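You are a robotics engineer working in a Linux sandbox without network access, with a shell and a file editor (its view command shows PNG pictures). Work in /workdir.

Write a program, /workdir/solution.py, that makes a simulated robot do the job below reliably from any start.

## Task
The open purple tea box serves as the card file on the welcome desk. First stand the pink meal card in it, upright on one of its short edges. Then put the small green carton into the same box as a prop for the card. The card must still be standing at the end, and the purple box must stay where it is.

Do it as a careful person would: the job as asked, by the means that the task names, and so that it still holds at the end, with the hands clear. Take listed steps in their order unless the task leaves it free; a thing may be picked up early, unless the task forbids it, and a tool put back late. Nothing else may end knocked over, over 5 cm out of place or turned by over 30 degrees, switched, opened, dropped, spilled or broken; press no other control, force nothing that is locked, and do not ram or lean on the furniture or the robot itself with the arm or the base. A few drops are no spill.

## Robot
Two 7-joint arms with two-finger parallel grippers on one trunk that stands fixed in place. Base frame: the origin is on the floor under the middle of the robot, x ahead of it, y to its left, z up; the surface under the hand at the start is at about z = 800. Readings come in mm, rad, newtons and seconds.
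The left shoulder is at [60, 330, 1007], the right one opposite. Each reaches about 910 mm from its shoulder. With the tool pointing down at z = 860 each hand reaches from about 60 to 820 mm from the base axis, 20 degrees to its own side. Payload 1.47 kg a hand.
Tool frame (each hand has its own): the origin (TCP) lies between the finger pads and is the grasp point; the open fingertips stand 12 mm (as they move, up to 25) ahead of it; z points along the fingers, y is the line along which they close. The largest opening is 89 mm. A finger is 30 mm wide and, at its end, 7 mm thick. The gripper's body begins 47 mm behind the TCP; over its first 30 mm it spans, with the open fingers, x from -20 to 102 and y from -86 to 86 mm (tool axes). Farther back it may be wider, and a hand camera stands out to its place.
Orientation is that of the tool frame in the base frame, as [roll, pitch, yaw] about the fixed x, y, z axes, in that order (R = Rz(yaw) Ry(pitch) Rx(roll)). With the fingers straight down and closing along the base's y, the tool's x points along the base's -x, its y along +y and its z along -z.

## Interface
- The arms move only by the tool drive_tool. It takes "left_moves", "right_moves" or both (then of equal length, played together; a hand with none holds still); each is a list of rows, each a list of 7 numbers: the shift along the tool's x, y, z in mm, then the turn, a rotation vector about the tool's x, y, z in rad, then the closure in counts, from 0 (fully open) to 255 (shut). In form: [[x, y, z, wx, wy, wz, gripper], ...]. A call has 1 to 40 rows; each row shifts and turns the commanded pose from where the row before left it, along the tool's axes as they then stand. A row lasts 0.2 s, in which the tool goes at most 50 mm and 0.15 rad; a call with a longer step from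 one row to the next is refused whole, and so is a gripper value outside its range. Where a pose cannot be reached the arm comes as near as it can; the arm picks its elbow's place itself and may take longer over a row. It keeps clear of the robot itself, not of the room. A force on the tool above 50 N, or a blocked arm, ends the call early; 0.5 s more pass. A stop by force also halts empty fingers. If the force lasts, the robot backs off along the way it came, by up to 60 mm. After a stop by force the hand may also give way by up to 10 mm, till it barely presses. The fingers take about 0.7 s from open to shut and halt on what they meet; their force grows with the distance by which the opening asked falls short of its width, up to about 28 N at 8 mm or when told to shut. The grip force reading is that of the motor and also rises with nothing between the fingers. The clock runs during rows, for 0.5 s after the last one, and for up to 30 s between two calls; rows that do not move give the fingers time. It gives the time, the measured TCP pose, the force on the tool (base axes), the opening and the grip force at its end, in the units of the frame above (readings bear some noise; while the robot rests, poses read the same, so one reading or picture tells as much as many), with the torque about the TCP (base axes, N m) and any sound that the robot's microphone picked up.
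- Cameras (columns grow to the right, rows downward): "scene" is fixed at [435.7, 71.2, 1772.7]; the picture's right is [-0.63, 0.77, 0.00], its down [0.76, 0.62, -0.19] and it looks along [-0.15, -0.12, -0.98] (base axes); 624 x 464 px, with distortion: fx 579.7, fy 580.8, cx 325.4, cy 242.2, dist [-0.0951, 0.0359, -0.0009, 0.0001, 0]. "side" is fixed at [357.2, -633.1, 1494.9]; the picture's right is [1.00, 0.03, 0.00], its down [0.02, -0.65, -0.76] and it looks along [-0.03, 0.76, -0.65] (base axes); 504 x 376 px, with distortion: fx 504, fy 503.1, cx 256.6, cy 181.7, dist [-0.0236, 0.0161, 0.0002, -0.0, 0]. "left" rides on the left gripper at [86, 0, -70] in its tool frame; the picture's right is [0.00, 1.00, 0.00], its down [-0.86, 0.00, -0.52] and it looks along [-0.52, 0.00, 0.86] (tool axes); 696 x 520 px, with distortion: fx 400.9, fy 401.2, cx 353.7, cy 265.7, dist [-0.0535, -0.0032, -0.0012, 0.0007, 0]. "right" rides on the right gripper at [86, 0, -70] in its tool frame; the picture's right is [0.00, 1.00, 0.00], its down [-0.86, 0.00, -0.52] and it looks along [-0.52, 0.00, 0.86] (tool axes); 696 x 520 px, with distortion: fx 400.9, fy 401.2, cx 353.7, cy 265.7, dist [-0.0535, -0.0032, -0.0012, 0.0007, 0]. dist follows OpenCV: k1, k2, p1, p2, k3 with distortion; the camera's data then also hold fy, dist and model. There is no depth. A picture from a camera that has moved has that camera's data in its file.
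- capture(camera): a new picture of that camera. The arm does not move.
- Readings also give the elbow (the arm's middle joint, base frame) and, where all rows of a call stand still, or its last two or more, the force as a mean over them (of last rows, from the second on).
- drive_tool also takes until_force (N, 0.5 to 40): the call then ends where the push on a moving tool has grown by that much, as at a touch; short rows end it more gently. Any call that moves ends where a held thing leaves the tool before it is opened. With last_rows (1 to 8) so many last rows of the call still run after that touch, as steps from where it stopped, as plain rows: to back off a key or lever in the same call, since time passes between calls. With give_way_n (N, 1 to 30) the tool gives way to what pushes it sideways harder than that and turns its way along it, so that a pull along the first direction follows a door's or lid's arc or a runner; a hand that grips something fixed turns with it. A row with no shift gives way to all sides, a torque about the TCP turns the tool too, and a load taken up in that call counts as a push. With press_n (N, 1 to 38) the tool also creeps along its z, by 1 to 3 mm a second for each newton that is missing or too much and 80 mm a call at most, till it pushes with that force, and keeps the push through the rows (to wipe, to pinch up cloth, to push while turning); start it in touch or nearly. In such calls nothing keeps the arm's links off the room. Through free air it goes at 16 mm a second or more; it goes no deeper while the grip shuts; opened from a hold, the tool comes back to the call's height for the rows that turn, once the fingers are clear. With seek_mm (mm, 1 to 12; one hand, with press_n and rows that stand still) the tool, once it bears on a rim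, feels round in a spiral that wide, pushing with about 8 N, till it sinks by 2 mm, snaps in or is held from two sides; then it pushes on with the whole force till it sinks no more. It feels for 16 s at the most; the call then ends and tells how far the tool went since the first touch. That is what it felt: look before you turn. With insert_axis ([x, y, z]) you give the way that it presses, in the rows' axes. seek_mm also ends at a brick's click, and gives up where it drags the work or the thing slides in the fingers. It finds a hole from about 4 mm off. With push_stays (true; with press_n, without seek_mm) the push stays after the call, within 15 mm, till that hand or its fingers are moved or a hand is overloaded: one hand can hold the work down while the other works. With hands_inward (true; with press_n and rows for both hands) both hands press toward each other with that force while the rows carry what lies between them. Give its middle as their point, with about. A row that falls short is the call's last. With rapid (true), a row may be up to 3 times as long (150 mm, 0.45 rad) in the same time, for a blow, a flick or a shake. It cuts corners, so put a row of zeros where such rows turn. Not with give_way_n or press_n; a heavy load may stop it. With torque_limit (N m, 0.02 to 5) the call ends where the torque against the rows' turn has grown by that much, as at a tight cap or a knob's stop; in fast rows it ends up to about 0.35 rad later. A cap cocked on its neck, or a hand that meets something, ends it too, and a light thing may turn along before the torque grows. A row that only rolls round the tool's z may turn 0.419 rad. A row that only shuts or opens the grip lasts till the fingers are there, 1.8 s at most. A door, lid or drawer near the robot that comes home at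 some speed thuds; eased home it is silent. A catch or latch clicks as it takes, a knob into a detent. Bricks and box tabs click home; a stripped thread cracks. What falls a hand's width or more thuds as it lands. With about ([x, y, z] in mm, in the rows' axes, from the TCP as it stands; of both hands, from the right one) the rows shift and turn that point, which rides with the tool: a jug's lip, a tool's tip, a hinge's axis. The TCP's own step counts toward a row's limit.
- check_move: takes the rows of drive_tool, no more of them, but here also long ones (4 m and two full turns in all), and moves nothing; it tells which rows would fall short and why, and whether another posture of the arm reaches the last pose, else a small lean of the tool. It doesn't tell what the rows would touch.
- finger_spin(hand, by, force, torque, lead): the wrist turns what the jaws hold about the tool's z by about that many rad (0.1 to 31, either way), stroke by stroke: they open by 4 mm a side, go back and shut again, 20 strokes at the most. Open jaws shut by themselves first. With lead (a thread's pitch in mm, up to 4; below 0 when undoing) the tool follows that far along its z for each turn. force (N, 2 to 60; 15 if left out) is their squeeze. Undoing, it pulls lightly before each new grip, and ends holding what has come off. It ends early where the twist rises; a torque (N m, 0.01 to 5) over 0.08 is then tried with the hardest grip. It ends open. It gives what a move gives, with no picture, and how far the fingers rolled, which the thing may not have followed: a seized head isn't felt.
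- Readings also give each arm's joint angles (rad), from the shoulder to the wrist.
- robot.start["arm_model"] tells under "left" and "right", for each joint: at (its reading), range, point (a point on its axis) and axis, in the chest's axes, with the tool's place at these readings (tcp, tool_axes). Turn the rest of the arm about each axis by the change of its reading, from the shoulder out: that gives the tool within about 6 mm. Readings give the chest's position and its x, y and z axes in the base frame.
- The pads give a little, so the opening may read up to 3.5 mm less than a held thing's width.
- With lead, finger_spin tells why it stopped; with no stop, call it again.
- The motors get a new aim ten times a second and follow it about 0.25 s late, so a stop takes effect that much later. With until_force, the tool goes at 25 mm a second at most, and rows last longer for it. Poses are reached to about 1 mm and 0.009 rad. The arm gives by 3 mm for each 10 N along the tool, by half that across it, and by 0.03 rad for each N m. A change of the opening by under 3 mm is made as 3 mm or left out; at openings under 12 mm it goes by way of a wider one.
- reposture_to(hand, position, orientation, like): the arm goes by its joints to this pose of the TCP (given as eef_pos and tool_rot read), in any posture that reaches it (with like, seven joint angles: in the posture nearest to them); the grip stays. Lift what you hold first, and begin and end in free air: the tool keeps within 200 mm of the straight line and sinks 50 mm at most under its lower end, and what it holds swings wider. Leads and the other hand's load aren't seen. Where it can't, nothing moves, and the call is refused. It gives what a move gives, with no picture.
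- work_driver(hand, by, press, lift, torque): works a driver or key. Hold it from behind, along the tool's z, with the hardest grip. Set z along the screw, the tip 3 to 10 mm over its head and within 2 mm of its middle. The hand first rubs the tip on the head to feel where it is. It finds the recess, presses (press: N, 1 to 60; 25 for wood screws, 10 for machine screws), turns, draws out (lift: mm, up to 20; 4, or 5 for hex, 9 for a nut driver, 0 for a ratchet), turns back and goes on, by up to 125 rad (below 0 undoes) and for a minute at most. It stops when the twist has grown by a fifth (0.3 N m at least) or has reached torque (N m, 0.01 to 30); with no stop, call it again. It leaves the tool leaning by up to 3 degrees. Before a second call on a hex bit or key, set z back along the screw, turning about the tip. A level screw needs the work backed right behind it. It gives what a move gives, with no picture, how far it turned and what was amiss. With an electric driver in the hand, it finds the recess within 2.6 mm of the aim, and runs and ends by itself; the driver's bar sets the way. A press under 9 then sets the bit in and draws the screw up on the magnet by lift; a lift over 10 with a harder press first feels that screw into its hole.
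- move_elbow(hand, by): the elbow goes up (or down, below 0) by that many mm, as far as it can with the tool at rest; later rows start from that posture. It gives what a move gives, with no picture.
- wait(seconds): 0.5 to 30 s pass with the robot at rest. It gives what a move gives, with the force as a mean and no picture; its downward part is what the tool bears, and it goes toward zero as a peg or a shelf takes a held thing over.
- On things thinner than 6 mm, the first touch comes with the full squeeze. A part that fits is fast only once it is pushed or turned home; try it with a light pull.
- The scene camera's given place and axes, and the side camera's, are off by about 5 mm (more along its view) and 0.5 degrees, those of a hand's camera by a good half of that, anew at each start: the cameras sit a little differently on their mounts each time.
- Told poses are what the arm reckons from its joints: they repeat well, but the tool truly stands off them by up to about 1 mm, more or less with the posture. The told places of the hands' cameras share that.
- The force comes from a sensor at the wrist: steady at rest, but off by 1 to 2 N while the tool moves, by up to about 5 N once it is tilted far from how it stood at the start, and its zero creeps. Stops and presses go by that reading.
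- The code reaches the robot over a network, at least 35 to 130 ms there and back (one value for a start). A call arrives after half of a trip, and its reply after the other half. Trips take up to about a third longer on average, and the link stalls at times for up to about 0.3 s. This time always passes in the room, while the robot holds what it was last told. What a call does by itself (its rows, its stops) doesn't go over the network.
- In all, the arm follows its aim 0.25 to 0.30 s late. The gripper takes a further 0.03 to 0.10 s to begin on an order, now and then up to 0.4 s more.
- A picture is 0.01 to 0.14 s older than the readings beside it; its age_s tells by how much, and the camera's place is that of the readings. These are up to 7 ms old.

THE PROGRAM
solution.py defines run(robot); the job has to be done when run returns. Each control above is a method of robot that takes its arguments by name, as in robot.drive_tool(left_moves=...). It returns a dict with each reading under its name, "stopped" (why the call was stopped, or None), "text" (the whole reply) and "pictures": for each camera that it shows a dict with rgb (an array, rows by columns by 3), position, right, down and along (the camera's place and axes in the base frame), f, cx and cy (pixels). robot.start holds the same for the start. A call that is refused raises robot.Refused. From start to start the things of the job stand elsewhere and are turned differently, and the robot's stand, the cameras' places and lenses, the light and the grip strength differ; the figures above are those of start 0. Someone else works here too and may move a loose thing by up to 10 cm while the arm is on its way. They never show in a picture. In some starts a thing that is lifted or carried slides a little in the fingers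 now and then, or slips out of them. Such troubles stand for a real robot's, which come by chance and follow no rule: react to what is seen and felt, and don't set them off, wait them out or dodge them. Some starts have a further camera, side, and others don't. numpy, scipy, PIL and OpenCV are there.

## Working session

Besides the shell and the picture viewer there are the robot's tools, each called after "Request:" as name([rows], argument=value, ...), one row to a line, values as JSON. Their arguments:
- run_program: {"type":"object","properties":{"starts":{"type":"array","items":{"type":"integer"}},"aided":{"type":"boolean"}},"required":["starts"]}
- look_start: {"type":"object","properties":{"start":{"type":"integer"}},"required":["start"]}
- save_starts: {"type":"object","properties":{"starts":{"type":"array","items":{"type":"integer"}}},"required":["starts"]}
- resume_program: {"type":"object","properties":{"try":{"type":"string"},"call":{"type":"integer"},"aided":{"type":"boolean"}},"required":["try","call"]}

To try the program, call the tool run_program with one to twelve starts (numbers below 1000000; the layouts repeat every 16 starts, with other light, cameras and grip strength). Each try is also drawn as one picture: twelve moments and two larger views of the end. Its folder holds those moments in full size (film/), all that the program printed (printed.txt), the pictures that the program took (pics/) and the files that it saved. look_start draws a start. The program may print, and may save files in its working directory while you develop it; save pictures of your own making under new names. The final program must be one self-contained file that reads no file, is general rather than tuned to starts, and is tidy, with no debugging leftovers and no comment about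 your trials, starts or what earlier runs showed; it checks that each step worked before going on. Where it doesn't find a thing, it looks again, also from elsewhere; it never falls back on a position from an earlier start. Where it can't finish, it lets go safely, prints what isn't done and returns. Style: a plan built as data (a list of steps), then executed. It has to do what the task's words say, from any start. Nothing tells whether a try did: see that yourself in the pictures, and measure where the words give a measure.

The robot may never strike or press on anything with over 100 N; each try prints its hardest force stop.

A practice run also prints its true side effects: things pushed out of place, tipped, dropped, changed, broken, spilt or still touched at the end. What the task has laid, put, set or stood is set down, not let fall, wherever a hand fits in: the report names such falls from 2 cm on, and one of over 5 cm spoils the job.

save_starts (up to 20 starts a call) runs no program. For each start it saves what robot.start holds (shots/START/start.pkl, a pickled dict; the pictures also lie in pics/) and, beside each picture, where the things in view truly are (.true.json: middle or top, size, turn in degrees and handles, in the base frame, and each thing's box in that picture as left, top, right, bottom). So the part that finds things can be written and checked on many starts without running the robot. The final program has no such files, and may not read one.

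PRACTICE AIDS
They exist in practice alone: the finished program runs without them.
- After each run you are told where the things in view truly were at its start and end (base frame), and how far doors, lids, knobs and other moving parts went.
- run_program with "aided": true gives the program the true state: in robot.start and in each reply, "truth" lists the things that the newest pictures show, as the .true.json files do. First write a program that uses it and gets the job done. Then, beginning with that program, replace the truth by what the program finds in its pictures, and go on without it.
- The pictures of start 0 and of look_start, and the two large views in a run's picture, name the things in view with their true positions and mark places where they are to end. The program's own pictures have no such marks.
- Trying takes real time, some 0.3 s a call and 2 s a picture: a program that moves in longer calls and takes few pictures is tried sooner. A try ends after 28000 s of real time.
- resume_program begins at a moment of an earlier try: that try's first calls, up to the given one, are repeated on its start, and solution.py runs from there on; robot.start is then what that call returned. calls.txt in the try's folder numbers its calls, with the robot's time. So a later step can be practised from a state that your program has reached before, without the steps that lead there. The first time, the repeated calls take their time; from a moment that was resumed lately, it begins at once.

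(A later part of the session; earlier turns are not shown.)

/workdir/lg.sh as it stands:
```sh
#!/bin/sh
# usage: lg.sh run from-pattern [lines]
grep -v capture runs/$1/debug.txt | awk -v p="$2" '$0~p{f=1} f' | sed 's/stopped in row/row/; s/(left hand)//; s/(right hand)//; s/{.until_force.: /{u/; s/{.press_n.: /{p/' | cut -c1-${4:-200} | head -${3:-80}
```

Request:
run_program(starts=[1,2,4,5], aided=true)

```text
start 1: the program ran to its end; ended at 261 s after 209 calls; force stops 0; side effects: none; picture: runs/021_start1/film.png
truly, at the start (base frame, mm): meal card middle [336.0, 91.0, 801.0], turned -178.0 degrees; tea box top [595.0, 54.0, 803.0], turned 179.0 degrees; stock cube box middle [385.0, -20.0, 836.0], turned 110.0 degrees; tea box middle [595.0, 54.0, 839.0], turned 179.0 degrees; coin middle [370.0, 350.0, 805.0], turned 90.0 degrees; rubber stamp middle [530.0, 314.0, 839.0], turned -90.0 degrees; coin middle [370.0, 400.0, 805.0], turned 90.0 degrees; coin dish middle [370.0, 400.0, 804.0], turned -90.0 degrees; coin middle [370.0, 450.0, 805.0], turned 90.0 degrees; ticket tray middle [350.0, -246.0, 810.0], turned -90.0 degrees; sanitiser pump middle [714.0, 40.0, 964.0], slid to -0.0 (shut 0.0, open 13.0); guest counter reset button middle [690.0, -136.0, 863.0], slid to -0.0 (shut 0.0, open 4.0); guest counter count button middle [690.0, -178.0, 863.0], slid to -0.0 (shut 0.0, open 4.0); ticket roll middle [710.0, 340.0, 829.0], turned 90.0 degrees
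truly, at the end (base frame, mm): meal card middle [614.0, 29.0, 866.0], turned -91.0 degrees; tea box top [595.0, 54.0, 803.0], turned 178.0 degrees; stock cube box middle [581.0, 51.0, 839.0], turned 0.0 degrees; tea box middle [595.0, 54.0, 839.0], turned 178.0 degrees; coin middle [370.0, 350.0, 805.0], turned 90.0 degrees; coin middle [370.0, 400.0, 805.0], turned 90.0 degrees; coin dish middle [370.0, 400.0, 804.0], turned -90.0 degrees; coin middle [370.0, 450.0, 805.0], turned 90.0 degrees; ticket tray middle [350.0, -246.0, 810.0], turned -90.0 degrees; rubber stamp middle [530.0, 314.0, 839.0], turned -90.0 degrees; meal ticket printer print button middle [628.0, -405.0, 888.0], slid to -0.0 (shut 0.0, open 4.0); meal ticket printer lid middle [716.0, -380.0, 892.0], turned to -0.0 degrees (shut 0.0, open 100.0)
truly, parts that move: sanitiser pump slides from 0 (shut) to 13 (open) mm: -0 at the start, -0 to -0 on the way, -0 at the end; guest counter reset button slides from 0 (shut) to 4 (open) mm: -0 at the start, -0 to -0 on the way, -0 at the end; guest counter count button slides from 0 (shut) to 4 (open) mm: -0 at the start, -0 to -0 on the way, -0 at the end; meal ticket printer print button slides from 0 (shut) to 4 (open) mm: -0 at the start, -0 to -0 on the way, -0 at the end; meal ticket printer lid turns from 0 (shut) to 100 (open) degrees: -0 at the start, -0 to -0 on the way, -0 at the end; top welcome desk drawer slides from 0 (shut) to 468 (open) mm: 0 at the start, 0 to 0 on the way, 0 at the end
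The card stands in the box, and the carton props it.

start 2: the program ran to its end; ended at 267 s after 248 calls; force stops 0; side effects: none; picture: runs/021_start2/film.png
truly, at the start (base frame, mm): meal card middle [404.0, 126.0, 801.0], turned -83.0 degrees; tea box top [527.0, 102.0, 803.0], turned -72.0 degrees; stock cube box middle [458.0, -122.0, 836.0], turned 18.0 degrees; tea box middle [527.0, 102.0, 839.0], turned -72.0 degrees; ticket tray middle [350.0, -249.0, 810.0], turned -90.0 degrees; guest counter count button middle [690.0, -128.0, 863.0], slid to -0.0 (shut 0.0, open 4.0); guest counter reset button middle [690.0, -86.0, 863.0], slid to -0.0 (shut 0.0, open 4.0); meal ticket printer print button middle [628.0, -355.0, 888.0], slid to -0.0 (shut 0.0, open 4.0); rubber stamp middle [530.0, 311.0, 839.0], turned -90.0 degrees; sanitiser pump middle [714.0, 90.0, 964.0], slid to -0.0 (shut 0.0, open 13.0); coin middle [370.0, 400.0, 805.0], turned 90.0 degrees; coin middle [370.0, 450.0, 805.0], turned 90.0 degrees; meal ticket printer lid middle [716.0, -330.0, 892.0], turned to -0.0 degrees (shut 0.0, open 100.0)
truly, at the end (base frame, mm): meal card middle [556.0, 92.0, 866.0], turned 18.0 degrees; stock cube box middle [525.0, 117.0, 839.0], turned -74.0 degrees; tea box middle [527.0, 102.0, 839.0], turned -72.0 degrees; coin middle [370.0, 450.0, 805.0], turned 90.0 degrees; coin dish middle [370.0, 450.0, 804.0], turned -90.0 degrees; ticket tray middle [350.0, -249.0, 810.0], turned -90.0 degrees; coin middle [370.0, 500.0, 805.0], turned 90.0 degrees; rubber stamp middle [530.0, 311.0, 839.0], turned -90.0 degrees; meal ticket printer print button middle [628.0, -355.0, 888.0], slid to -0.0 (shut 0.0, open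 4.0); meal ticket printer lid middle [716.0, -330.0, 892.0], turned to -0.0 degrees (shut 0.0, open 100.0)
truly, parts that move: guest counter count button slides from 0 (shut) to 4 (open) mm: -0 at the start, -0 to -0 on the way, -0 at the end; guest counter reset button slides from 0 (shut) to 4 (open) mm: -0 at the start, -0 to -0 on the way, -0 at the end; meal ticket printer print button slides from 0 (shut) to 4 (open) mm: -0 at the start, -0 to -0 on the way, -0 at the end; sanitiser pump slides from 0 (shut) to 13 (open) mm: -0 at the start, -0 to -0 on the way, -0 at the end; meal ticket printer lid turns from 0 (shut) to 100 (open) degrees: -0 at the start, -0 to -0 on the way, -0 at the end; top welcome desk drawer slides from 0 (shut) to 468 (open) mm: 0 at the start, 0 to 0 on the way, 0 at the end
put the carton in the box: the right hand cannot get to [ 518.  141. 1026.]
The card stands in the box, and the carton props it.

start 4: the program ran to its end; ended at 319 s after 275 calls; force stops 0; side effects: none; picture: runs/021_start4/film.png
truly, at the start (base frame, mm): meal card middle [392.0, 149.0, 801.0], turned 118.0 degrees; tea box top [540.0, 130.0, 803.0], turned 112.0 degrees; stock cube box middle [521.0, -123.0, 836.0], turned -23.0 degrees; tea box middle [540.0, 130.0, 839.0], turned 112.0 degrees; rubber stamp middle [580.0, 283.0, 839.0], turned -90.0 degrees; ticket tray middle [400.0, -277.0, 810.0], turned -90.0 degrees; coin middle [420.0, 400.0, 805.0], turned 90.0 degrees; coin middle [420.0, 450.0, 805.0], turned 90.0 degrees; coin dish middle [420.0, 450.0, 804.0], turned -90.0 degrees; sanitiser pump middle [764.0, 90.0, 964.0], slid to -0.0 (shut 0.0, open 13.0)
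truly, at the end (base frame, mm): meal card middle [511.0, 136.0, 866.0], turned -158.0 degrees; stock cube box middle [546.0, 119.0, 839.0], turned 115.0 degrees; tea box middle [540.0, 130.0, 839.0], turned 112.0 degrees; coin middle [420.0, 400.0, 805.0], turned 90.0 degrees; ticket tray middle [400.0, -277.0, 810.0], turned -90.0 degrees; coin middle [420.0, 450.0, 805.0], turned 90.0 degrees; coin dish middle [420.0, 450.0, 804.0], turned -90.0 degrees; coin middle [420.0, 500.0, 805.0], turned 90.0 degrees; rubber stamp middle [580.0, 283.0, 839.0], turned -90.0 degrees; meal ticket printer print button middle [678.0, -355.0, 888.0], slid to -0.0 (shut 0.0, open 4.0)
truly, parts that move: sanitiser pump slides from 0 (shut) to 13 (open) mm: -0 at the start, -0 to -0 on the way, -0 at the end; meal ticket printer print button slides from 0 (shut) to 4 (open) mm: -0 at the start, -0 to -0 on the way, -0 at the end; top welcome desk drawer slides from 0 (shut) to 468 (open) mm: 0 at the start, 0 to 0 on the way, 0 at the end; guest counter reset button slides from 0 (shut) to 4 (open) mm: -0 at the start, -0 to -0 on the way, -0 at the end; guest counter count button slides from 0 (shut) to 4 (open) mm: -0 at the start, -0 to -0 on the way, -0 at the end; meal ticket printer lid turns from 0 (shut) to 100 (open) degrees: -0 at the start, -0 to -0 on the way, -0 at the end
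pick up the carton: the carton has slipped out of the right hand
pick up the carton: the carton has slipped out of the right hand
The card stands in the box, and the carton props it.

start 5: the program ran to its end; ended at 286 s after 270 calls; force stops 0; side effects: none; picture: runs/021_start5/film.png
truly, at the start (base frame, mm): meal card middle [380.0, 171.0, 801.0], turned 7.0 degrees; tea box top [574.0, 107.0, 803.0], turned 70.0 degrees; stock cube box middle [439.0, -19.0, 836.0], turned -80.0 degrees; tea box middle [574.0, 107.0, 839.0], turned 70.0 degrees; ticket tray middle [350.0, -200.0, 810.0], turned -90.0 degrees; sanitiser pump middle [714.0, 90.0, 964.0], slid to -0.0 (shut 0.0, open 13.0); coin middle [370.0, 400.0, 805.0], turned 90.0 degrees; guest counter reset button middle [690.0, -86.0, 863.0], slid to -0.0 (shut 0.0, open 4.0); guest counter count button middle [690.0, -128.0, 863.0], slid to -0.0 (shut 0.0, open 4.0); rubber stamp middle [530.0, 360.0, 839.0], turned -90.0 degrees; coin middle [370.0, 450.0, 805.0], turned 90.0 degrees; coin dish middle [370.0, 450.0, 804.0], turned -90.0 degrees
truly, at the end (base frame, mm): meal card middle [557.0, 134.0, 866.0], turned -20.0 degrees; stock cube box middle [566.0, 95.0, 839.0], turned 70.0 degrees; tea box middle [574.0, 107.0, 839.0], turned 70.0 degrees; coin middle [370.0, 400.0, 805.0], turned 90.0 degrees; coin middle [370.0, 450.0, 805.0], turned 90.0 degrees; coin dish middle [370.0, 450.0, 804.0], turned -90.0 degrees; coin middle [370.0, 500.0, 805.0], turned 90.0 degrees; ticket tray middle [350.0, -200.0, 810.0], turned -90.0 degrees; rubber stamp middle [530.0, 360.0, 839.0], turned -90.0 degrees; meal ticket printer print button middle [628.0, -355.0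, 888.0], slid to -0.0 (shut 0.0, open 4.0)
truly, parts that move: sanitiser pump slides from 0 (shut) to 13 (open) mm: -0 at the start, -0 to -0 on the way, -0 at the end; guest counter reset button slides from 0 (shut) to 4 (open) mm: -0 at the start, -0 to -0 on the way, -0 at the end; guest counter count button slides from 0 (shut) to 4 (open) mm: -0 at the start, -0 to -0 on the way, -0 at the end; meal ticket printer print button slides from 0 (shut) to 4 (open) mm: -0 at the start, -0 to -0 on the way, -0 at the end; meal ticket printer lid turns from 0 (shut) to 100 (open) degrees: -0 at the start, -0 to -0 on the way, -0 at the end; top welcome desk drawer slides from 0 (shut) to 468 (open) mm: 0 at the start, 0 to 0 on the way, 0 at the end
pick up the carton: the carton has slipped out of the left hand
The card stands in the box, and the carton props it.
```

```bash
cd /workdir && for s in 1 2 4 5; do echo "== $s"; grep -E "slide_card|locate card|card_slip|inspect_box|  slip|TROUBLE|take_carton|free_spot|50 N|above" runs/021_start$s/debug.txt | cut -c1-175; done
```

```text
== 1
  locate card [335.9  90.5 801. ] [   0.     0.  -178.5] TRUE [336.0, 91.0, 801.0] -178.0 tilt 0 (17.1s)
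  slide_card right 88.8 [335.9  90.5 814.5] [180.    0.   91.5] way [-9.  59.4  0. ] swing 32 cost 2.4 (47.0s)
  locate card [332.4 144.1 801. ] [ 0.   0.  35.7] TRUE [332.0, 144.0, 801.0] -144.0 tilt 0 (13.4s)
  slide_card left 25.0 [345.4 144.  827.3] [180.   0. 180.] way [-68.5   5.9   0. ] swing 0 cost 1.5 (32.2s)
  locate card [264.3 147.1 801. ] [ 0.   0.  35.8] TRUE [265.0, 148.0, 801.0] -144.0 tilt 0 (15.1s)
  card_slip [-0.1  0.   0. ] [0.  0.3 0. ] TRUE [603.0, 46.0, 964.0] -92.0 tilt 84 (0.0s)
  inspect_box foot [-18.6  18.5 -37.9] lean [-0.2  6.4] inside False TRUE [614.0, 29.0, 866.0] -91.0 tilt 83 carton TRUE [385.0, -20.0, 836.0] 110.0 tilt 0 (16.8s)
  take_carton right 1 (49.8s)
  slip [0.2 0.  0.3] [ 0. -0.  0.] TRUE [584.0, 50.0, 978.0] -2.0 tilt 1 (0.0s)
  slip [-0.2  0.   0.1] [ 0. -0.  0.] TRUE [584.0, 50.0, 931.0] -1.0 tilt 1 (0.0s)
  inspect_box foot [-19.1  16.1 -36.8] lean [0.  7.4] inside True TRUE [614.0, 29.0, 866.0] -91.0 tilt 83 carton TRUE [581.0, 51.0, 839.0] 0.0 tilt 0 (34.8s)
== 2
  locate card [404.3 125.6 801. ] [ 0.   0.  96.2] TRUE [404.0, 126.0, 801.0] -83.0 tilt 0 (11.7s)
  slide_card right 88.8 [404.3 125.6 814.5] [-180.     0.  -173.8] way [-76.3  93.9   0. ] swing -63 cost 2.8 (49.1s)
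  locate card [327.9 215.  801. ] [ 0.   0.  28.6] TRUE [327.0, 215.0, 801.0] -151.0 tilt 0 (22.7s)
  slide_card left 25.0 [340.9 214.9 827.3] [180.   0. 180.] way [-63.1 -15.1   0. ] swing 0 cost 1.4 (28.9s)
  locate card [265.5 199.5 801. ] [ 0.   0.  28.3] TRUE [265.0, 200.0, 801.0] -151.0 tilt 0 (16.1s)
  card_slip [1.4 0.  0.1] [ 0.  -5.5  0. ] TRUE [534.0, 102.0, 966.0] -22.0 tilt 84 (0.0s)
  inspect_box foot [ 19.5  18.  -37.6] lean [0.2 6. ] inside False TRUE [556.0, 92.0, 866.0] 18.0 tilt 83 carton TRUE [458.0, -122.0, 836.0] 18.0 tilt 0 (12.8s)
  take_carton right 0 (36.1s)
TROUBLE the right hand cannot get to [ 518.  141. 1026.]
  free_spot [302.3 -30.5 885.4] [180.   0. 180.] (0.1s)
  inspect_box foot [ 19.9  19.2 -37.4] lean [0.2 5.7] inside False TRUE [556.0, 92.0, 866.0] 18.0 tilt 83 carton TRUE [332.0, -31.0, 836.0] 0.0 tilt 0 (19.5s)
  take_carton right 0 (27.7s)
  slip [-0.3  0.   0.3] [ 0.  -0.1  0. ] TRUE [528.0, 112.0, 976.0] -71.0 tilt 0 (0.0s)
  slip [-0.2  0.   0. ] [ 0.  -0.2  0. ] TRUE [526.0, 112.0, 930.0] -74.0 tilt 0 (0.0s)
  inspect_box foot [ 19.3  19.8 -37.5] lean [0.2 5.5] inside True TRUE [556.0, 92.0, 866.0] 18.0 tilt 82 carton TRUE [525.0, 117.0, 839.0] -74.0 tilt 0 (20.2s)
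== 4
  locate card [392.  149.7 801. ] [  0.    0.  118.4] TRUE [392.0, 149.0, 801.0] 118.0 tilt 0 (12.6s)
  slide_card left 88.8 [392.  149.7 814.5] [-180.     0.  -151.6] way [ -15.4 -104.4    0. ] swing 96 cost 1.7 (47.7s)
  locate card [370.5  51.9 801. ] [   0.     0.  -150.1] TRUE [370.0, 51.0, 801.0] -150.0 tilt 0 (15.6s)
  slide_card left 25.0 [383.5  52.  827.3] [180.   0. 180.] way [-57.1  48.1   0. ] swing 0 cost 1.5 (26.7s)
  locate card [315.6  96.4 801. ] [ 0.   0.  30.8] TRUE [315.0, 96.0, 801.0] -149.0 tilt 0 (15.8s)
  card_slip [0.7 0.  0. ] [ 0.  -2.7  0. ] TRUE [532.0, 132.0, 961.0] 179.0 tilt 84 (0.0s)
  inspect_box foot [ 16.1  15.9 -37.9] lean [-0.2  7.3] inside False TRUE [511.0, 136.0, 866.0] -158.0 tilt 82 carton TRUE [521.0, -123.0, 836.0] -23.0 tilt 0 (21.1s)
TROUBLE the carton has slipped out of the right hand
  inspect_box foot [ 15.8  16.  -37.8] lean [-0.1  7.2] inside False TRUE [511.0, 136.0, 866.0] -158.0 tilt 82 carton TRUE [506.0, -118.0, 836.0] -25.0 tilt 0 (17.4s)
TROUBLE the carton has slipped out of the right hand
  inspect_box foot [ 16.1  15.2 -37.4] lean [-0.3  7.7] inside False TRUE [511.0, 136.0, 866.0] -158.0 tilt 82 carton TRUE [488.0, -106.0, 836.0] -25.0 tilt 0 (17.9s)
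  take_carton right 1 (29.8s)
  slip [-0.9  0.   1.2] [0.  2.8 0. ] TRUE [545.0, 118.0, 975.0] 113.0 tilt 3 (0.6s)
  slip [-1.5  0.   1.3] [0.  2.9 0. ] TRUE [544.0, 120.0, 931.0] 112.0 tilt 0 (0.7s)
  inspect_box foot [ 15.6  14.7 -37. ] lean [-0.   8.1] inside True TRUE [511.0, 136.0, 866.0] -158.0 tilt 82 carton TRUE [546.0, 119.0, 839.0] 115.0 tilt 0 (26.0s)
== 5
  locate card [380.  171.5 801. ] [0.  0.  6.4] TRUE [380.0, 171.0, 801.0] 7.0 tilt 0 (13.8s)
  slide_card left 88.8 [380.  171.5 814.5] [180.    0.  -83.6] way [-52.6  83.2   0. ] swing 27 cost 1.7 (40.6s)
  locate card [333.2 256.7 801. ] [ 0.   0.  43.4] TRUE [333.0, 257.0, 801.0] 44.0 tilt 0 (13.5s)
  slide_card left 25.0 [346.2 256.6 827.3] [180.   0. 180.] way [19.2 -2.1  0. ] swing 0 cost 1.1 (26.7s)
  locate card [352.7 254.9 801. ] [ 0.  0. 44.] TRUE [353.0, 255.0, 801.0] 44.0 tilt 0 (14.5s)
  slide_card left 88.8 [352.7 254.9 814.5] [180.   0. -46.] way [-25.3  -0.2   0. ] swing -10 cost 1.2 (29.9s)
  locate card [331.8 255.1 801. ] [ 0.  0. 27.] TRUE [332.0, 255.0, 801.0] 27.0 tilt 0 (14.7s)
  slide_card left 25.0 [344.8 255.1 827.3] [180.   0. 180.] way [-67.6 -55.2   0. ] swing 0 cost 1.6 (29.9s)
  locate card [264.7 199.6 801. ] [ 0.   0.  26.1] TRUE [265.0, 199.0, 801.0] 26.0 tilt 0 (15.4s)
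  card_slip [0.9 0.  0. ] [ 0.  -3.5  0. ] TRUE [573.0, 121.0, 956.0] 17.0 tilt 96 (0.0s)
  inspect_box foot [ 18.2  20.3 -36.5] lean [-0.1  6.2] inside False TRUE [557.0, 134.0, 866.0] -20.0 tilt 95 carton TRUE [439.0, -19.0, 836.0] -80.0 tilt 0 (13.4s)
TROUBLE the carton has slipped out of the left hand
  inspect_box foot [ 18.3  19.7 -37.1] lean [-0.1  5.8] inside False TRUE [557.0, 134.0, 866.0] -20.0 tilt 95 carton TRUE [436.0, -6.0, 836.0] -82.0 tilt 0 (15.7s)
  take_carton left 0 (32.3s)
  slip [-0.5  0.  -0.4] [ 0.  -0.3  0. ] TRUE [569.0, 99.0, 976.0] 69.0 tilt 0 (0.6s)
  slip [-0.4  0.   0.4] [ 0.  -0.3  0. ] TRUE [568.0, 99.0, 929.0] 69.0 tilt 0 (0.0s)
  inspect_box foot [ 18.5  19.2 -36.9] lean [-0.1  5.6] inside True TRUE [557.0, 134.0, 866.0] -20.0 tilt 95 carton TRUE [566.0, 95.0, 839.0] 70.0 tilt 0 (14.9s)
```

```bash
cd /workdir && ./lg.sh 021_start4 "STEP pick up the carton" 60 170 | grep -v "fit "
```

```text
STEP pick up the carton call 159 real 393
    161 l 16  t 180.5 [328.9, 359.7, 1118.8] w 88.8 F [-0.8, 0.0, -0.1] el 1250 
    163 r 9  t 183.9 [512.8, -110.4, 1025.7] w 88.8 F [0.3, -0.4, -0.2] el 1294 
    166 r 13  t 188.3 [536.9, -117.5, 1023.8] w 88.8 F [0.0, 0.1, -0.2] el 1288 
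  locate carton [ 520.7 -122.3  836. ] [  0.    0.  156.3] TRUE [521.0, -123.0, 836.0] -23.0 tilt 0 (23.7s)
    169 r 17  t 193.3 [493.9, -110.9, 1004.1] w 40.4 F [0.0, 0.2, -0.1] el 1298 
    171 r 2  t 194.5 [493.9, -110.6, 935.6] w 40.4 F [0.4, 0.0, 0.6] el 1294 
  confirm carton [ 518.9 -121.4  836. ] [  0.    0.  156.2] TRUE [521.0, -123.0, 836.0] -23.0 tilt 0 (0.0s)
    174 r 2  t 195.9 [492.6, -109.7, 909.0] w 40.4 F [-0.2, 0.0, -0.1] el 1292 
    175 r 6 {u2} t 197.7 [492.3, -109.5, 885.1] w 40.4 F [0.0, 0.1, -0.1] el 1289 
    176 r 2  t 199.0 [492.2, -109.4, 885.2] w 27.2 F [0.2, 0.1, 0.1] el 1289 
    177 r 2  t 200.1 [492.2, -109.5, 885.2] w 24.4 F [0.1, 0.3, -0.2] el 1289 
    178 r 2  t 201.2 [492.3, -109.4, 885.3] w 23.6 F [0.4, 0.2, -0.1] el 1289 
    181 r 10  t 203.4 [493.0, -109.4, 969.7] w 20.8 F [-0.1, 0.3, -0.7] el 1297 row 7 : the held thing left the tool
TROUBLE the carton has slipped out of the right hand
    183 r 2  t 204.6 [493.3, -109.4, 1005.4] w 20.8 F [0.0, -0.1, -0.1] el 1298 
STEP check the card call 183 real 444
    185 r 9  t 207.9 [330.3, -359.7, 1119.7] w 88.8 F [-0.1, 0.0, -0.6] el 1259 
    187 l 9  t 210.6 [507.3, 76.1, 1042.0] w 88.8 F [-0.1, 0.0, 0.2] el 1292 
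    188 l 1  t 211.4 [505.7, 76.9, 1039.2] w 88.8 F [0.0, -0.3, 0.0] el 1292 
    191 l 15  t 215.4 [603.4, 118.5, 1039.2] w 88.8 F [0.1, -0.2, 0.1] el 1256 
  confirm box [539.7 131.4 839. ] [  0.    0.  113.2] TRUE [540.0, 130.0, 839.0] 112.0 tilt 0 (0.0s)
  inspect_box foot [ 15.8  16.  -37.8] lean [-0.1  7.2] inside False TRUE [511.0, 136.0, 866.0] -158.0 tilt 82 carton TRUE [506.0, -118.0, 836.0] -25.0 tilt 0 (17.4s)
STEP pick up the carton call 192 real 462
  search carton [ 508.8 -125.7  836. ] (2.1s)
    196 l 16  t 220.2 [329.2, 359.5, 1118.7] w 88.8 F [0.5, -0.4, -0.1] el 1234 
    198 r 8  t 223.4 [501.1, -112.5, 1024.8] w 88.8 F [0.4, 0.1, -0.2] el 1298 
    201 r 13  t 226.9 [522.3, -113.3, 1024.8] w 88.8 F [0.0, 0.1, -0.2] el 1292 
  locate carton [ 505.6 -117.5  836. ] [  0.    0.  153.7] TRUE [506.0, -118.0, 836.0] -25.0 tilt 0 (20.0s)
    204 r 17  t 232.0 [479.8, -104.8, 1004.3] w 40.0 F [-0.1, 0.2, -0.1] el 1300 
    206 r 2  t 233.4 [479.2, -104.7, 934.6] w 40.0 F [-0.1, -0.2, 0.0] el 1297 
  confirm carton [ 505.6 -116.2  836. ] [  0.    0.  154.1] TRUE [506.0, -118.0, 836.0] -25.0 tilt 0 (0.0s)
    209 r 2  t 234.7 [480.3, -103.4, 909.5] w 40.0 F [0.2, 0.4, -0.1] el 1294 
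    210 r 7 {u2} t 236.8 [479.4, -103.3, 885.4] w 40.0 F [0.2, 0.0, 0.2] el 1291 
    211 r 2  t 238.1 [479.5, -103.2, 885.4] w 27.2 F [0.0, 0.1, -0.2] el 1291 
    212 r 2  t 239.1 [479.5, -103.3, 885.4] w 24.0 F [0.1, -0.4, 0.0] el 1291 
    213 r 2  t 240.2 [479.5, -103.2, 885.5] w 23.6 F [-0.1, 0.1, -0.2] el 1291 
    216 r 10  t 242.4 [479.3, -103.4, 980.8] w 20.8 F [0.0, 0.4, 0.0] el 1299 row 7 : the held thing left the tool
TROUBLE the carton has slipped out of the right hand
    218 r 1  t 243.4 [479.0, -103.4, 1004.9] w 20.8 F [0.2, -0.1, -0.1] el 1300 
STEP check the card call 218 real 513
    220 r 8  t 245.8 [329.0, -360.2, 1119.0] w 88.4 F [0.0, -0.1, -0.5] el 1263 
    222 l 9  t 248.6 [505.5, 76.1, 1036.8] w 88.8 F [-0.2, -0.6, -0.3] el 1291 
    223 l 1  t 249.4 [505.5, 76.5, 1041.3] w 88.8 F [0.0, -0.3, -0.2] el 1292 
    226 l 15  t 253.4 [603.8, 118.3, 1041.1] w 88.8 F [-0.1, 0.0, 0.1] el 1250 
  confirm box [539.8 131.5 839. ] [  0.    0.  112.9] TRUE [540.0, 130.0, 839.0] 112.0 tilt 0 (0.0s)
  inspect_box foot [ 16.1  15.2 -37.4] lean [-0.3  7.7] inside False TRUE [511.0, 136.0, 866.0] -158.0 tilt 82 carton TRUE [488.0, -106.0, 836.0] -25.0 tilt 0 (17.9s)
STEP pick up the carton call 227 real 531
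  search carton [ 490.2 -113.   836. ] (1.8s)
    231 l 16  t 258.1 [329.2, 360.1, 1118.6] w 88.8 F [-0.5, -0.3, -0.2] el 1204 
```

```bash
cd /workdir && sed -n 176,183p runs/021_start4/calls.txt | cut -c1-260; ./lg.sh 021_start4 "STEP pick up the carton call 227" 50 170 | grep -v "fit " | tail -38 | head -26; echo; ./lg.sh 021_start5 "STEP pick up the carton" 60 150 | grep -E "w 2[0-4]\.|TROUBLE"; ls runs/021_start4/film; head -c 600 runs/021_start4/pics/$(ls runs/021_start4/pics | grep json | tail -1)
```

```text
176 199.0 s drive_tool
177 200.1 s drive_tool
178 201.2 s drive_tool
179 201.3 s capture
180 201.5 s check_move
181 203.4 s drive_tool
182 203.5 s check_move
183 204.6 s drive_tool
STEP pick up the carton call 227 real 531
  search carton [ 490.2 -113.   836. ] (1.8s)
    231 l 16  t 258.1 [329.2, 360.1, 1118.6] w 88.8 F [-0.5, -0.3, -0.2] el 1204 
    233 r 8  t 260.7 [482.9, -98.8, 1024.6] w 88.4 F [-0.1, 0.2, -0.4] el 1299 
    236 r 13  t 264.3 [504.9, -102.7, 1024.9] w 88.4 F [-0.1, 0.1, 0.0] el 1295 
  locate carton [ 487.9 -105.7  836. ] [  0.    0.  -25.1] TRUE [488.0, -106.0, 836.0] -25.0 tilt 0 (20.2s)
    239 r 17  t 269.3 [461.5, -92.7, 1004.9] w 39.6 F [-0.1, 0.0, -0.2] el 1302 
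    241 r 2  t 270.5 [461.9, -93.3, 935.4] w 39.6 F [0.0, 0.1, 0.0] el 1299 
  confirm carton [ 486.4 -104.9  836. ] [  0.    0.  -25.1] TRUE [488.0, -106.0, 836.0] -25.0 tilt 0 (0.0s)
    244 r 2  t 271.9 [459.6, -92.2, 908.9] w 39.6 F [-0.1, 0.3, 0.2] el 1297 
    245 r 6 {u2} t 273.7 [459.9, -91.9, 884.9] w 39.6 F [0.0, 0.0, 0.3] el 1294 
    246 r 2  t 275.0 [460.0, -91.9, 885.1] w 26.4 F [-0.1, 0.1, 0.1] el 1294 
    247 r 2  t 276.1 [459.9, -91.8, 885.0] w 24.0 F [-0.3, 0.2, -0.2] el 1294 
    248 r 2  t 277.3 [460.0, -92.6, 885.1] w 23.6 F [0.0, 0.4, 0.2] el 1294 
    251 r 10  t 280.3 [460.5, -92.7, 1025.7] w 23.6 F [0.1, 0.1, -1.2] el 1302 
  take_carton right 1 (29.8s)
STEP put the carton in the box call 251 real 581
    253 r 30  t 287.1 [555.7, 91.9, 1026.5] w 23.6 F [0.1, 0.2, -1.1] el 1192 
  confirm box [538.6 131.5 839. ] [  0.    0.  111.9] TRUE [540.0, 130.0, 839.0] 112.0 tilt 0 (0.0s)
  slip [-0.9  0.   1.2] [0.  2.8 0. ] TRUE [545.0, 118.0, 975.0] 113.0 tilt 3 (0.6s)
    256 r 4  t 289.5 [555.4, 90.5, 981.2] w 23.6 F [0.2, -0.1, -0.9] el 1207 
  confirm box [536.4 131.  839. ] [  0.    0.  114.8] TRUE [540.0, 130.0, 839.0] 112.0 tilt 0 (0.0s)
  slip [-1.5  0.   1.3] [0.  2.9 0. ] TRUE [544.0, 120.0, 931.0] 112.0 tilt 0 (0.7s)
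    259 r 1  t 291.6 [558.2, 91.8, 972.9] w 23.6 F [0.2, 0.0, -1.3] el 1205 
    260 r 20 {u2} t 296.2 [558.4, 92.7, 896.6] w 23.6 F [0.2, 0.0, -0.9] el 1198 
    261 r 2  t 297.5 [558.4, 92.6, 896.5] w 29.2 F [0.2, 0.2, -0.1] el 1198 

    214 l 2  t 221.2 [434.5, 10.3, 884.7] w 24.1 F [-0.4, -0.3, 0.5] el 1287 
    215 l 2  t 222.5 [434.6, 10.3, 884.7] w 23.7 F [-0.1, -0.5, 0.5] el 1287 
    218 l 10  t 224.4 [434.3, 10.6, 951.4] w 20.7 F [0.0, -0.2, 0.4] el 1294 row 5 : the held thing left the tool
TROUBLE the carton has slipped out of the left hand
    220 l 3  t 225.7 [434.2, 10.7, 1005.7] w 20.7 F [-0.3, -0.3, 0.1] el 1297 
    244 l 2  t 253.8 [432.6, 23.5, 885.6] w 24.1 F [0.1, -0.7, 0.4] el 1290 
    245 l 2  t 254.8 [432.7, 23.5, 885.6] w 23.7 F [0.2, -0.7, 0.6] el 1290 
    248 l 10  t 257.7 [433.4, 23.2, 1025.3] w 23.7 F [0.1, -0.7, -0.4] el 1299 
    250 l 28  t 264.1 [558.0, 70.2, 1024.8] w 23.7 F [0.0, -0.9, -1.0] el 1271 
    253 l 4  t 266.4 [556.4, 70.8, 978.9] w 23.7 F [0.0, -0.3, -0.5] el 1270 
    256 l 1  t 267.7 [556.8, 70.1, 972.2] w 23.7 F [0.0, -0.3, -0.3] el 1269 
    257 l 20 {u2} t 272.4 [556.8, 69.5, 895.3] w 23.7 F [0.3, -0.6, -0.2] el 1259 
00_0s.png
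01_17s.png
02_30s.png
03_52s.png
04_74s.png
05_97s.png
06_119s.png
07_142s.png
08_184s.png
09_228s.png
10_254s.png
11_319s.png
{"position": [686.4, 105.4, 1109.6], "right": [-0.1763, -0.9843, 0.0007], "down": [-0.8414, 0.151, 0.5189], "along": [-0.5109, 0.0908, -0.8549], "f": 400.9, "cx": 353.7, "cy": 265.7, "fy": 401.2, "dist": [-0.0535, -0.0032, -0.0012, 0.0007, 0], "model": "radial", "age_s": 0.09}
```

View /workdir/runs/021_start4/film.png

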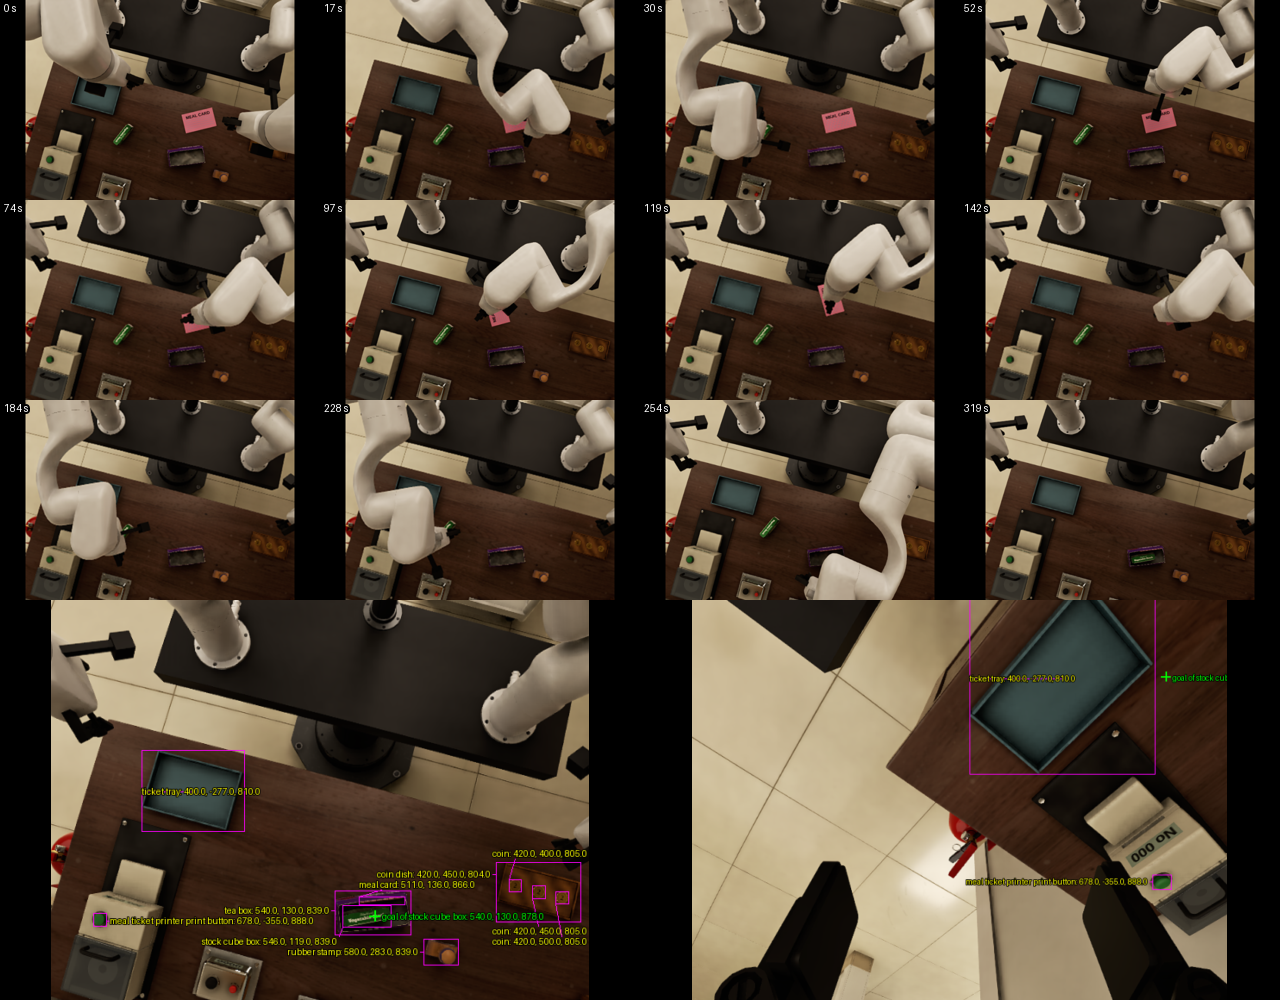

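```bash
cd /workdir && cat > solution.py <<'E'
def run(robot):
    c = 255*(1-21/88.8)
    robot.capture(camera='right')
    for k in range(12):
        r = robot.drive_tool(right_moves=[[0,0,-7,0,0,0,c]])
        print(k, r['right_eef_pos'], r['right_width'], r['right_grasp_force'], r['right_ft_force'], r['right_wrist_torque'], r['stopped'])
        t = robot.capture(camera='right').get('truth') or []
        print('   ', [(x['centre'], x.get('tilt')) for x in t if x['name']=='stock cube box'])
E
```

```text
(no output)
```

Request:
resume_program(try="021_start4", call=178, aided=true)

```text
start 4: the program ran to its end; ended at 214 s after 25 calls; force stops 0; side effects: none; picture: runs/022_start4/film.png
truly, at the start (base frame, mm): meal card middle [392.0, 149.0, 801.0], turned 118.0 degrees; tea box top [540.0, 130.0, 803.0], turned 112.0 degrees; stock cube box middle [521.0, -123.0, 836.0], turned -23.0 degrees; tea box middle [540.0, 130.0, 839.0], turned 112.0 degrees; rubber stamp middle [580.0, 283.0, 839.0], turned -90.0 degrees; ticket tray middle [400.0, -277.0, 810.0], turned -90.0 degrees; coin middle [420.0, 400.0, 805.0], turned 90.0 degrees; coin middle [420.0, 450.0, 805.0], turned 90.0 degrees; coin dish middle [420.0, 450.0, 804.0], turned -90.0 degrees; sanitiser pump middle [764.0, 90.0, 964.0], slid to -0.0 (shut 0.0, open 13.0)
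truly, at the end (base frame, mm): meal card middle [511.0, 136.0, 866.0], turned -158.0 degrees; tea box top [540.0, 130.0, 803.0], turned 112.0 degrees; stock cube box middle [508.0, -115.0, 836.0], turned -22.0 degrees; tea box middle [540.0, 130.0, 839.0], turned 112.0 degrees; ticket tray middle [400.0, -277.0, 810.0], turned -90.0 degrees; guest counter count button middle [740.0, -128.0, 863.0], slid to -0.0 (shut 0.0, open 4.0); guest counter reset button middle [740.0, -86.0, 863.0], slid to -0.0 (shut 0.0, open 4.0); meal ticket printer print button middle [678.0, -355.0, 888.0], slid to -0.0 (shut 0.0, open 4.0); coin middle [420.0, 400.0, 805.0], turned 90.0 degrees; sanitiser pump middle [764.0, 90.0, 964.0], slid to -0.0 (shut 0.0, open 13.0); coin middle [420.0, 450.0, 805.0], turned 90.0 degrees; coin dish middle [420.0, 450.0, 804.0], turned -90.0 degrees; coin middle [420.0, 500.0, 805.0], turned 90.0 degrees; meal ticket printer lid middle [766.0, -330.0, 892.0], turned to -0.0 degrees (shut 0.0, open 100.0); sanitiser bottle middle [780.0, 90.0, 869.0], turned -90.0 degrees; rubber stamp middle [580.0, 283.0, 839.0], turned -90.0 degrees
truly, parts that move: sanitiser pump slides from 0 (shut) to 13 (open) mm: -0 at the start, -0 to -0 on the way, -0 at the end; meal ticket printer print button slides from 0 (shut) to 4 (open) mm: -0 at the start, -0 to -0 on the way, -0 at the end; top welcome desk drawer slides from 0 (shut) to 468 (open) mm: 0 at the start, 0 to 0 on the way, 0 at the end; guest counter reset button slides from 0 (shut) to 4 (open) mm: -0 at the start, -0 to -0 on the way, -0 at the end; guest counter count button slides from 0 (shut) to 4 (open) mm: -0 at the start, -0 to -0 on the way, -0 at the end; meal ticket printer lid turns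 from 0 (shut) to 100 (open) degrees: -0 at the start, -0 to -0 on the way, -0 at the end
0 [492.4, -109.7, 892.1] 23.6 7.3 [0.1, 0.1, -0.7] [0.0, 0.05, 0.0] None
    [([521.0, -123.0, 843.0], 0)]
1 [492.5, -109.6, 899.8] 23.6 7.2 [-0.3, -0.2, -1.1] [0.04, -0.01, 0.0] None
    [([521.0, -123.0, 851.0], 0)]
2 [492.5, -109.9, 906.9] 23.6 7.4 [0.4, 0.2, -1.1] [-0.02, 0.08, -0.01] None
    [([521.0, -123.0, 858.0], 0)]
3 [492.0, -110.0, 913.7] 23.6 7.6 [0.0, -0.2, -1.3] [0.05, 0.03, -0.01] None
    [([521.0, -123.0, 864.0], 0)]
4 [492.0, -110.2, 920.3] 23.6 6.4 [-0.3, 0.2, -1.2] [-0.01, -0.01, 0.0] None
    [([520.0, -123.0, 871.0], 0)]
5 [492.0, -110.0, 927.3] 20.8 0.1 [0.2, 0.2, -0.1] [-0.02, 0.02, 0.0] stopped in row 1 (right hand): the held thing left the tool; the commanded pose is now the measured one
    [([508.0, -115.0, 836.0], 0)]
6 [492.1, -110.0, 933.1] 20.8 0.0 [0.0, 0.1, -0.2] [-0.02, 0.01, 0.0] stopped in row 1 (right hand): the held thing left the tool; the commanded pose is now the measured one
    [([508.0, -115.0, 836.0], 0)]
7 [491.5, -110.4, 940.1] 20.8 0.0 [0.1, -0.1, -0.3] [0.02, 0.01, 0.0] None
    [([508.0, -115.0, 836.0], 0)]
8 [492.1, -110.2, 947.9] 20.8 0.1 [0.3, 0.3, 0.0] [-0.04, 0.04, 0.0] None
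    [([508.0, -115.0, 836.0], 0)]
9 [491.8, -110.3, 954.4] 20.8 0.0 [0.2, 0.2, -0.2] [-0.03, 0.02, 0.01] None
    [([508.0, -115.0, 836.0], 0)]
10 [491.6, -110.2, 961.0] 20.8 0.1 [0.3, -0.1, -0.3] [0.02, 0.06, 0.0] None
    [([508.0, -115.0, 836.0], 0)]
11 [491.6, -110.2, 968.6] 20.8 0.1 [0.0, 0.2, 0.1] [-0.02, 0.0, 0.0] None
    [([508.0, -115.0, 836.0], 0)]
```

```bash
cd /workdir && cat > solution.py <<'E'
def run(robot):
    for w in (18, 15):
        c = 255*(1-w/88.8)
        r = robot.drive_tool(right_moves=[[0,0,0,0,0,0,c]]*2)
        print(w, r['right_width'], r['right_grasp_force'], r['text'][-200:].replace('\n',' | ') if 'sound' in r['text'] else '')
    for k in range(8):
        r = robot.drive_tool(right_moves=[[0,0,-12,0,0,0,c]])
        t = robot.capture(camera='right').get('truth') or []
        print(k, r['right_eef_pos'][2], r['right_width'], r['right_grasp_force'], r['stopped'], [(x['centre'], x.get('tilt')) for x in t if x['name']=='stock cube box'])
        if r['stopped']: return
    robot.drive_tool(right_moves=[[0,0,12,0,0,0,c]]*9, until_force=2)
    robot.drive_tool(right_moves=[[0,0,0,0,0,0,140]]*2+[[0,0,-20,0,0,0,140]]*3)
E
```

```text
(no output)
```

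Request:
resume_program(try="021_start4", call=178, aided=true)

```text
start 4: the program ran to its end; ended at 216 s after 20 calls; force stops 0; side effects: none; picture: runs/023_start4/film.png
truly, at the start (base frame, mm): meal card middle [392.0, 149.0, 801.0], turned 118.0 degrees; tea box top [540.0, 130.0, 803.0], turned 112.0 degrees; stock cube box middle [521.0, -123.0, 836.0], turned -23.0 degrees; tea box middle [540.0, 130.0, 839.0], turned 112.0 degrees; rubber stamp middle [580.0, 283.0, 839.0], turned -90.0 degrees; ticket tray middle [400.0, -277.0, 810.0], turned -90.0 degrees; coin middle [420.0, 400.0, 805.0], turned 90.0 degrees; coin middle [420.0, 450.0, 805.0], turned 90.0 degrees; coin dish middle [420.0, 450.0, 804.0], turned -90.0 degrees; sanitiser pump middle [764.0, 90.0, 964.0], slid to -0.0 (shut 0.0, open 13.0)
truly, at the end (base frame, mm): meal card middle [511.0, 136.0, 866.0], turned -158.0 degrees; tea box top [540.0, 130.0, 803.0], turned 112.0 degrees; stock cube box middle [519.0, -123.0, 836.0], turned -26.0 degrees; tea box middle [540.0, 130.0, 839.0], turned 112.0 degrees; ticket tray middle [400.0, -277.0, 810.0], turned -90.0 degrees; guest counter count button middle [740.0, -128.0, 863.0], slid to -0.0 (shut 0.0, open 4.0); guest counter reset button middle [740.0, -86.0, 863.0], slid to -0.0 (shut 0.0, open 4.0); meal ticket printer print button middle [678.0, -355.0, 888.0], slid to -0.0 (shut 0.0, open 4.0); coin middle [420.0, 400.0, 805.0], turned 90.0 degrees; sanitiser pump middle [764.0, 90.0, 964.0], slid to -0.0 (shut 0.0, open 13.0); coin middle [420.0, 450.0, 805.0], turned 90.0 degrees; coin dish middle [420.0, 450.0, 804.0], turned -90.0 degrees; coin middle [420.0, 500.0, 805.0], turned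 90.0 degrees; meal ticket printer lid middle [766.0, -330.0, 892.0], turned to -0.0 degrees (shut 0.0, open 100.0); sanitiser bottle middle [780.0, 90.0, 869.0], turned -90.0 degrees; rubber stamp middle [580.0, 283.0, 839.0], turned -90.0 degrees
truly, parts that move: sanitiser pump slides from 0 (shut) to 13 (open) mm: -0 at the start, -0 to -0 on the way, -0 at the end; guest counter count button slides from 0 (shut) to 4 (open) mm: -0 at the start, -0 to -0 on the way, -0 at the end; guest counter reset button slides from 0 (shut) to 4 (open) mm: -0 at the start, -0 to -0 on the way, -0 at the end; meal ticket printer print button slides from 0 (shut) to 4 (open) mm: -0 at the start, -0 to -0 on the way, -0 at the end; meal ticket printer lid turns from 0 (shut) to 100 (open) degrees: -0 at the start, -0 to -0 on the way, -0 at the end
18 23.2 18.0 
15 23.2 26.6 
0 897.5 23.2 26.4 None [([520.0, -123.0, 848.0], 0)]
1 908.8 23.2 26.6 None [([521.0, -123.0, 860.0], 0)]
2 921.7 23.2 26.8 None [([521.0, -123.0, 873.0], 0)]
3 932.9 23.2 26.5 None [([520.0, -123.0, 884.0], 0)]
4 945.3 23.2 27.0 None [([521.0, -123.0, 896.0], 0)]
5 958.1 23.2 26.9 None [([521.0, -123.0, 909.0], 0)]
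6 969.7 23.2 27.1 None [([521.0, -123.0, 921.0], 0)]
7 980.8 23.2 27.5 None [([521.0, -123.0, 932.0], 0)]
```

```bash
cd /workdir && sed -i 's/for w in (18, 15)/for w in (18,)/; s/range(8)/range(11)/; s/c\]\]\*9/c]]*12/' solution.py
```

```text
(no output)
```

Request:
resume_program(try="021_start4", call=178, aided=true)

```text
start 4: the program ran to its end; ended at 205 s after 5 calls; force stops 0; side effects: none; picture: runs/024_start4/film.png
truly, at the start (base frame, mm): meal card middle [392.0, 149.0, 801.0], turned 118.0 degrees; tea box top [540.0, 130.0, 803.0], turned 112.0 degrees; stock cube box middle [521.0, -123.0, 836.0], turned -23.0 degrees; tea box middle [540.0, 130.0, 839.0], turned 112.0 degrees; rubber stamp middle [580.0, 283.0, 839.0], turned -90.0 degrees; ticket tray middle [400.0, -277.0, 810.0], turned -90.0 degrees; coin middle [420.0, 400.0, 805.0], turned 90.0 degrees; coin middle [420.0, 450.0, 805.0], turned 90.0 degrees; coin dish middle [420.0, 450.0, 804.0], turned -90.0 degrees; sanitiser pump middle [764.0, 90.0, 964.0], slid to -0.0 (shut 0.0, open 13.0)
truly, at the end (base frame, mm): meal card middle [511.0, 136.0, 866.0], turned -158.0 degrees; tea box top [540.0, 130.0, 803.0], turned 112.0 degrees; stock cube box middle [512.0, -119.0, 836.0], turned -24.0 degrees; tea box middle [540.0, 130.0, 839.0], turned 112.0 degrees; ticket tray middle [400.0, -277.0, 810.0], turned -90.0 degrees; guest counter count button middle [740.0, -128.0, 863.0], slid to -0.0 (shut 0.0, open 4.0); guest counter reset button middle [740.0, -86.0, 863.0], slid to -0.0 (shut 0.0, open 4.0); meal ticket printer print button middle [678.0, -355.0, 888.0], slid to -0.0 (shut 0.0, open 4.0); coin middle [420.0, 400.0,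 805.0], turned 90.0 degrees; coin middle [420.0, 450.0, 805.0], turned 90.0 degrees; coin dish middle [420.0, 450.0, 804.0], turned -90.0 degrees; sanitiser pump middle [764.0, 90.0, 964.0], slid to -0.0 (shut 0.0, open 13.0); meal ticket printer lid middle [766.0, -330.0, 892.0], turned to -0.0 degrees (shut 0.0, open 100.0); sanitiser bottle middle [780.0, 90.0, 869.0], turned -90.0 degrees; coin middle [420.0, 500.0, 805.0], turned 90.0 degrees; rubber stamp middle [580.0, 283.0, 839.0], turned -90.0 degrees
truly, parts that move: sanitiser pump slides from 0 (shut) to 13 (open) mm: -0 at the start, -0 to -0 on the way, -0 at the end; guest counter count button slides from 0 (shut) to 4 (open) mm: -0 at the start, -0 to -0 on the way, -0 at the end; guest counter reset button slides from 0 (shut) to 4 (open) mm: -0 at the start, -0 to -0 on the way, -0 at the end; meal ticket printer print button slides from 0 (shut) to 4 (open) mm: -0 at the start, -0 to -0 on the way, -0 at the end; meal ticket printer lid turns from 0 (shut) to 100 (open) degrees: -0 at the start, -0 to -0 on the way, -0 at the end
18 23.2 18.0 
0 897.3 23.2 17.2 None [([521.0, -123.0, 848.0], 0)]
1 909.6 18.0 0.1 stopped in row 1 (right hand): the held thing left the tool; the commanded pose is now the measured one [([512.0, -119.0, 836.0], 0)]
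```

```bash
cd /workdir && cat > solution.py <<'E'
import numpy as np
def run(robot):
    o = 255*(1-40/88.8); c = 255*(1-20/88.8)
    robot.drive_tool(right_moves=[[-14,0,0,0,0,0,o]]*2+[[0,0,10,0,0,0,o]]*2)
    for cyc in range(3):
        for w in (27,24,20):
            r = robot.drive_tool(right_moves=[[0,0,0,0,0,0,255*(1-w/88.8)]]*2)
        z0 = r['right_eef_pos'][2]; out=[]
        for k in range(8):
            r = robot.drive_tool(right_moves=[[0,0,-16,0,0,0,c]])
            t = [x for x in robot.capture(camera='right').get('truth') or [] if x['name']=='stock cube box']
            out.append((r['right_grasp_force'], *(np.array(t[0]['centre'])-r['right_eef_pos']).round().tolist(), t[0].get('tilt')))
            if r['stopped']: print(out, r['stopped']); return
        print(out)
        r = robot.drive_tool(right_moves=[[0,0,11,0,0,0,c]]*12, until_force=2)
        r = robot.drive_tool(right_moves=[[0,0,0,0,0,0,o]]*2)
        robot.drive_tool(right_moves=[[0,0,r['right_eef_pos'][2]-z0,0,0,0,o]])
E
```

```text
(no output)
```

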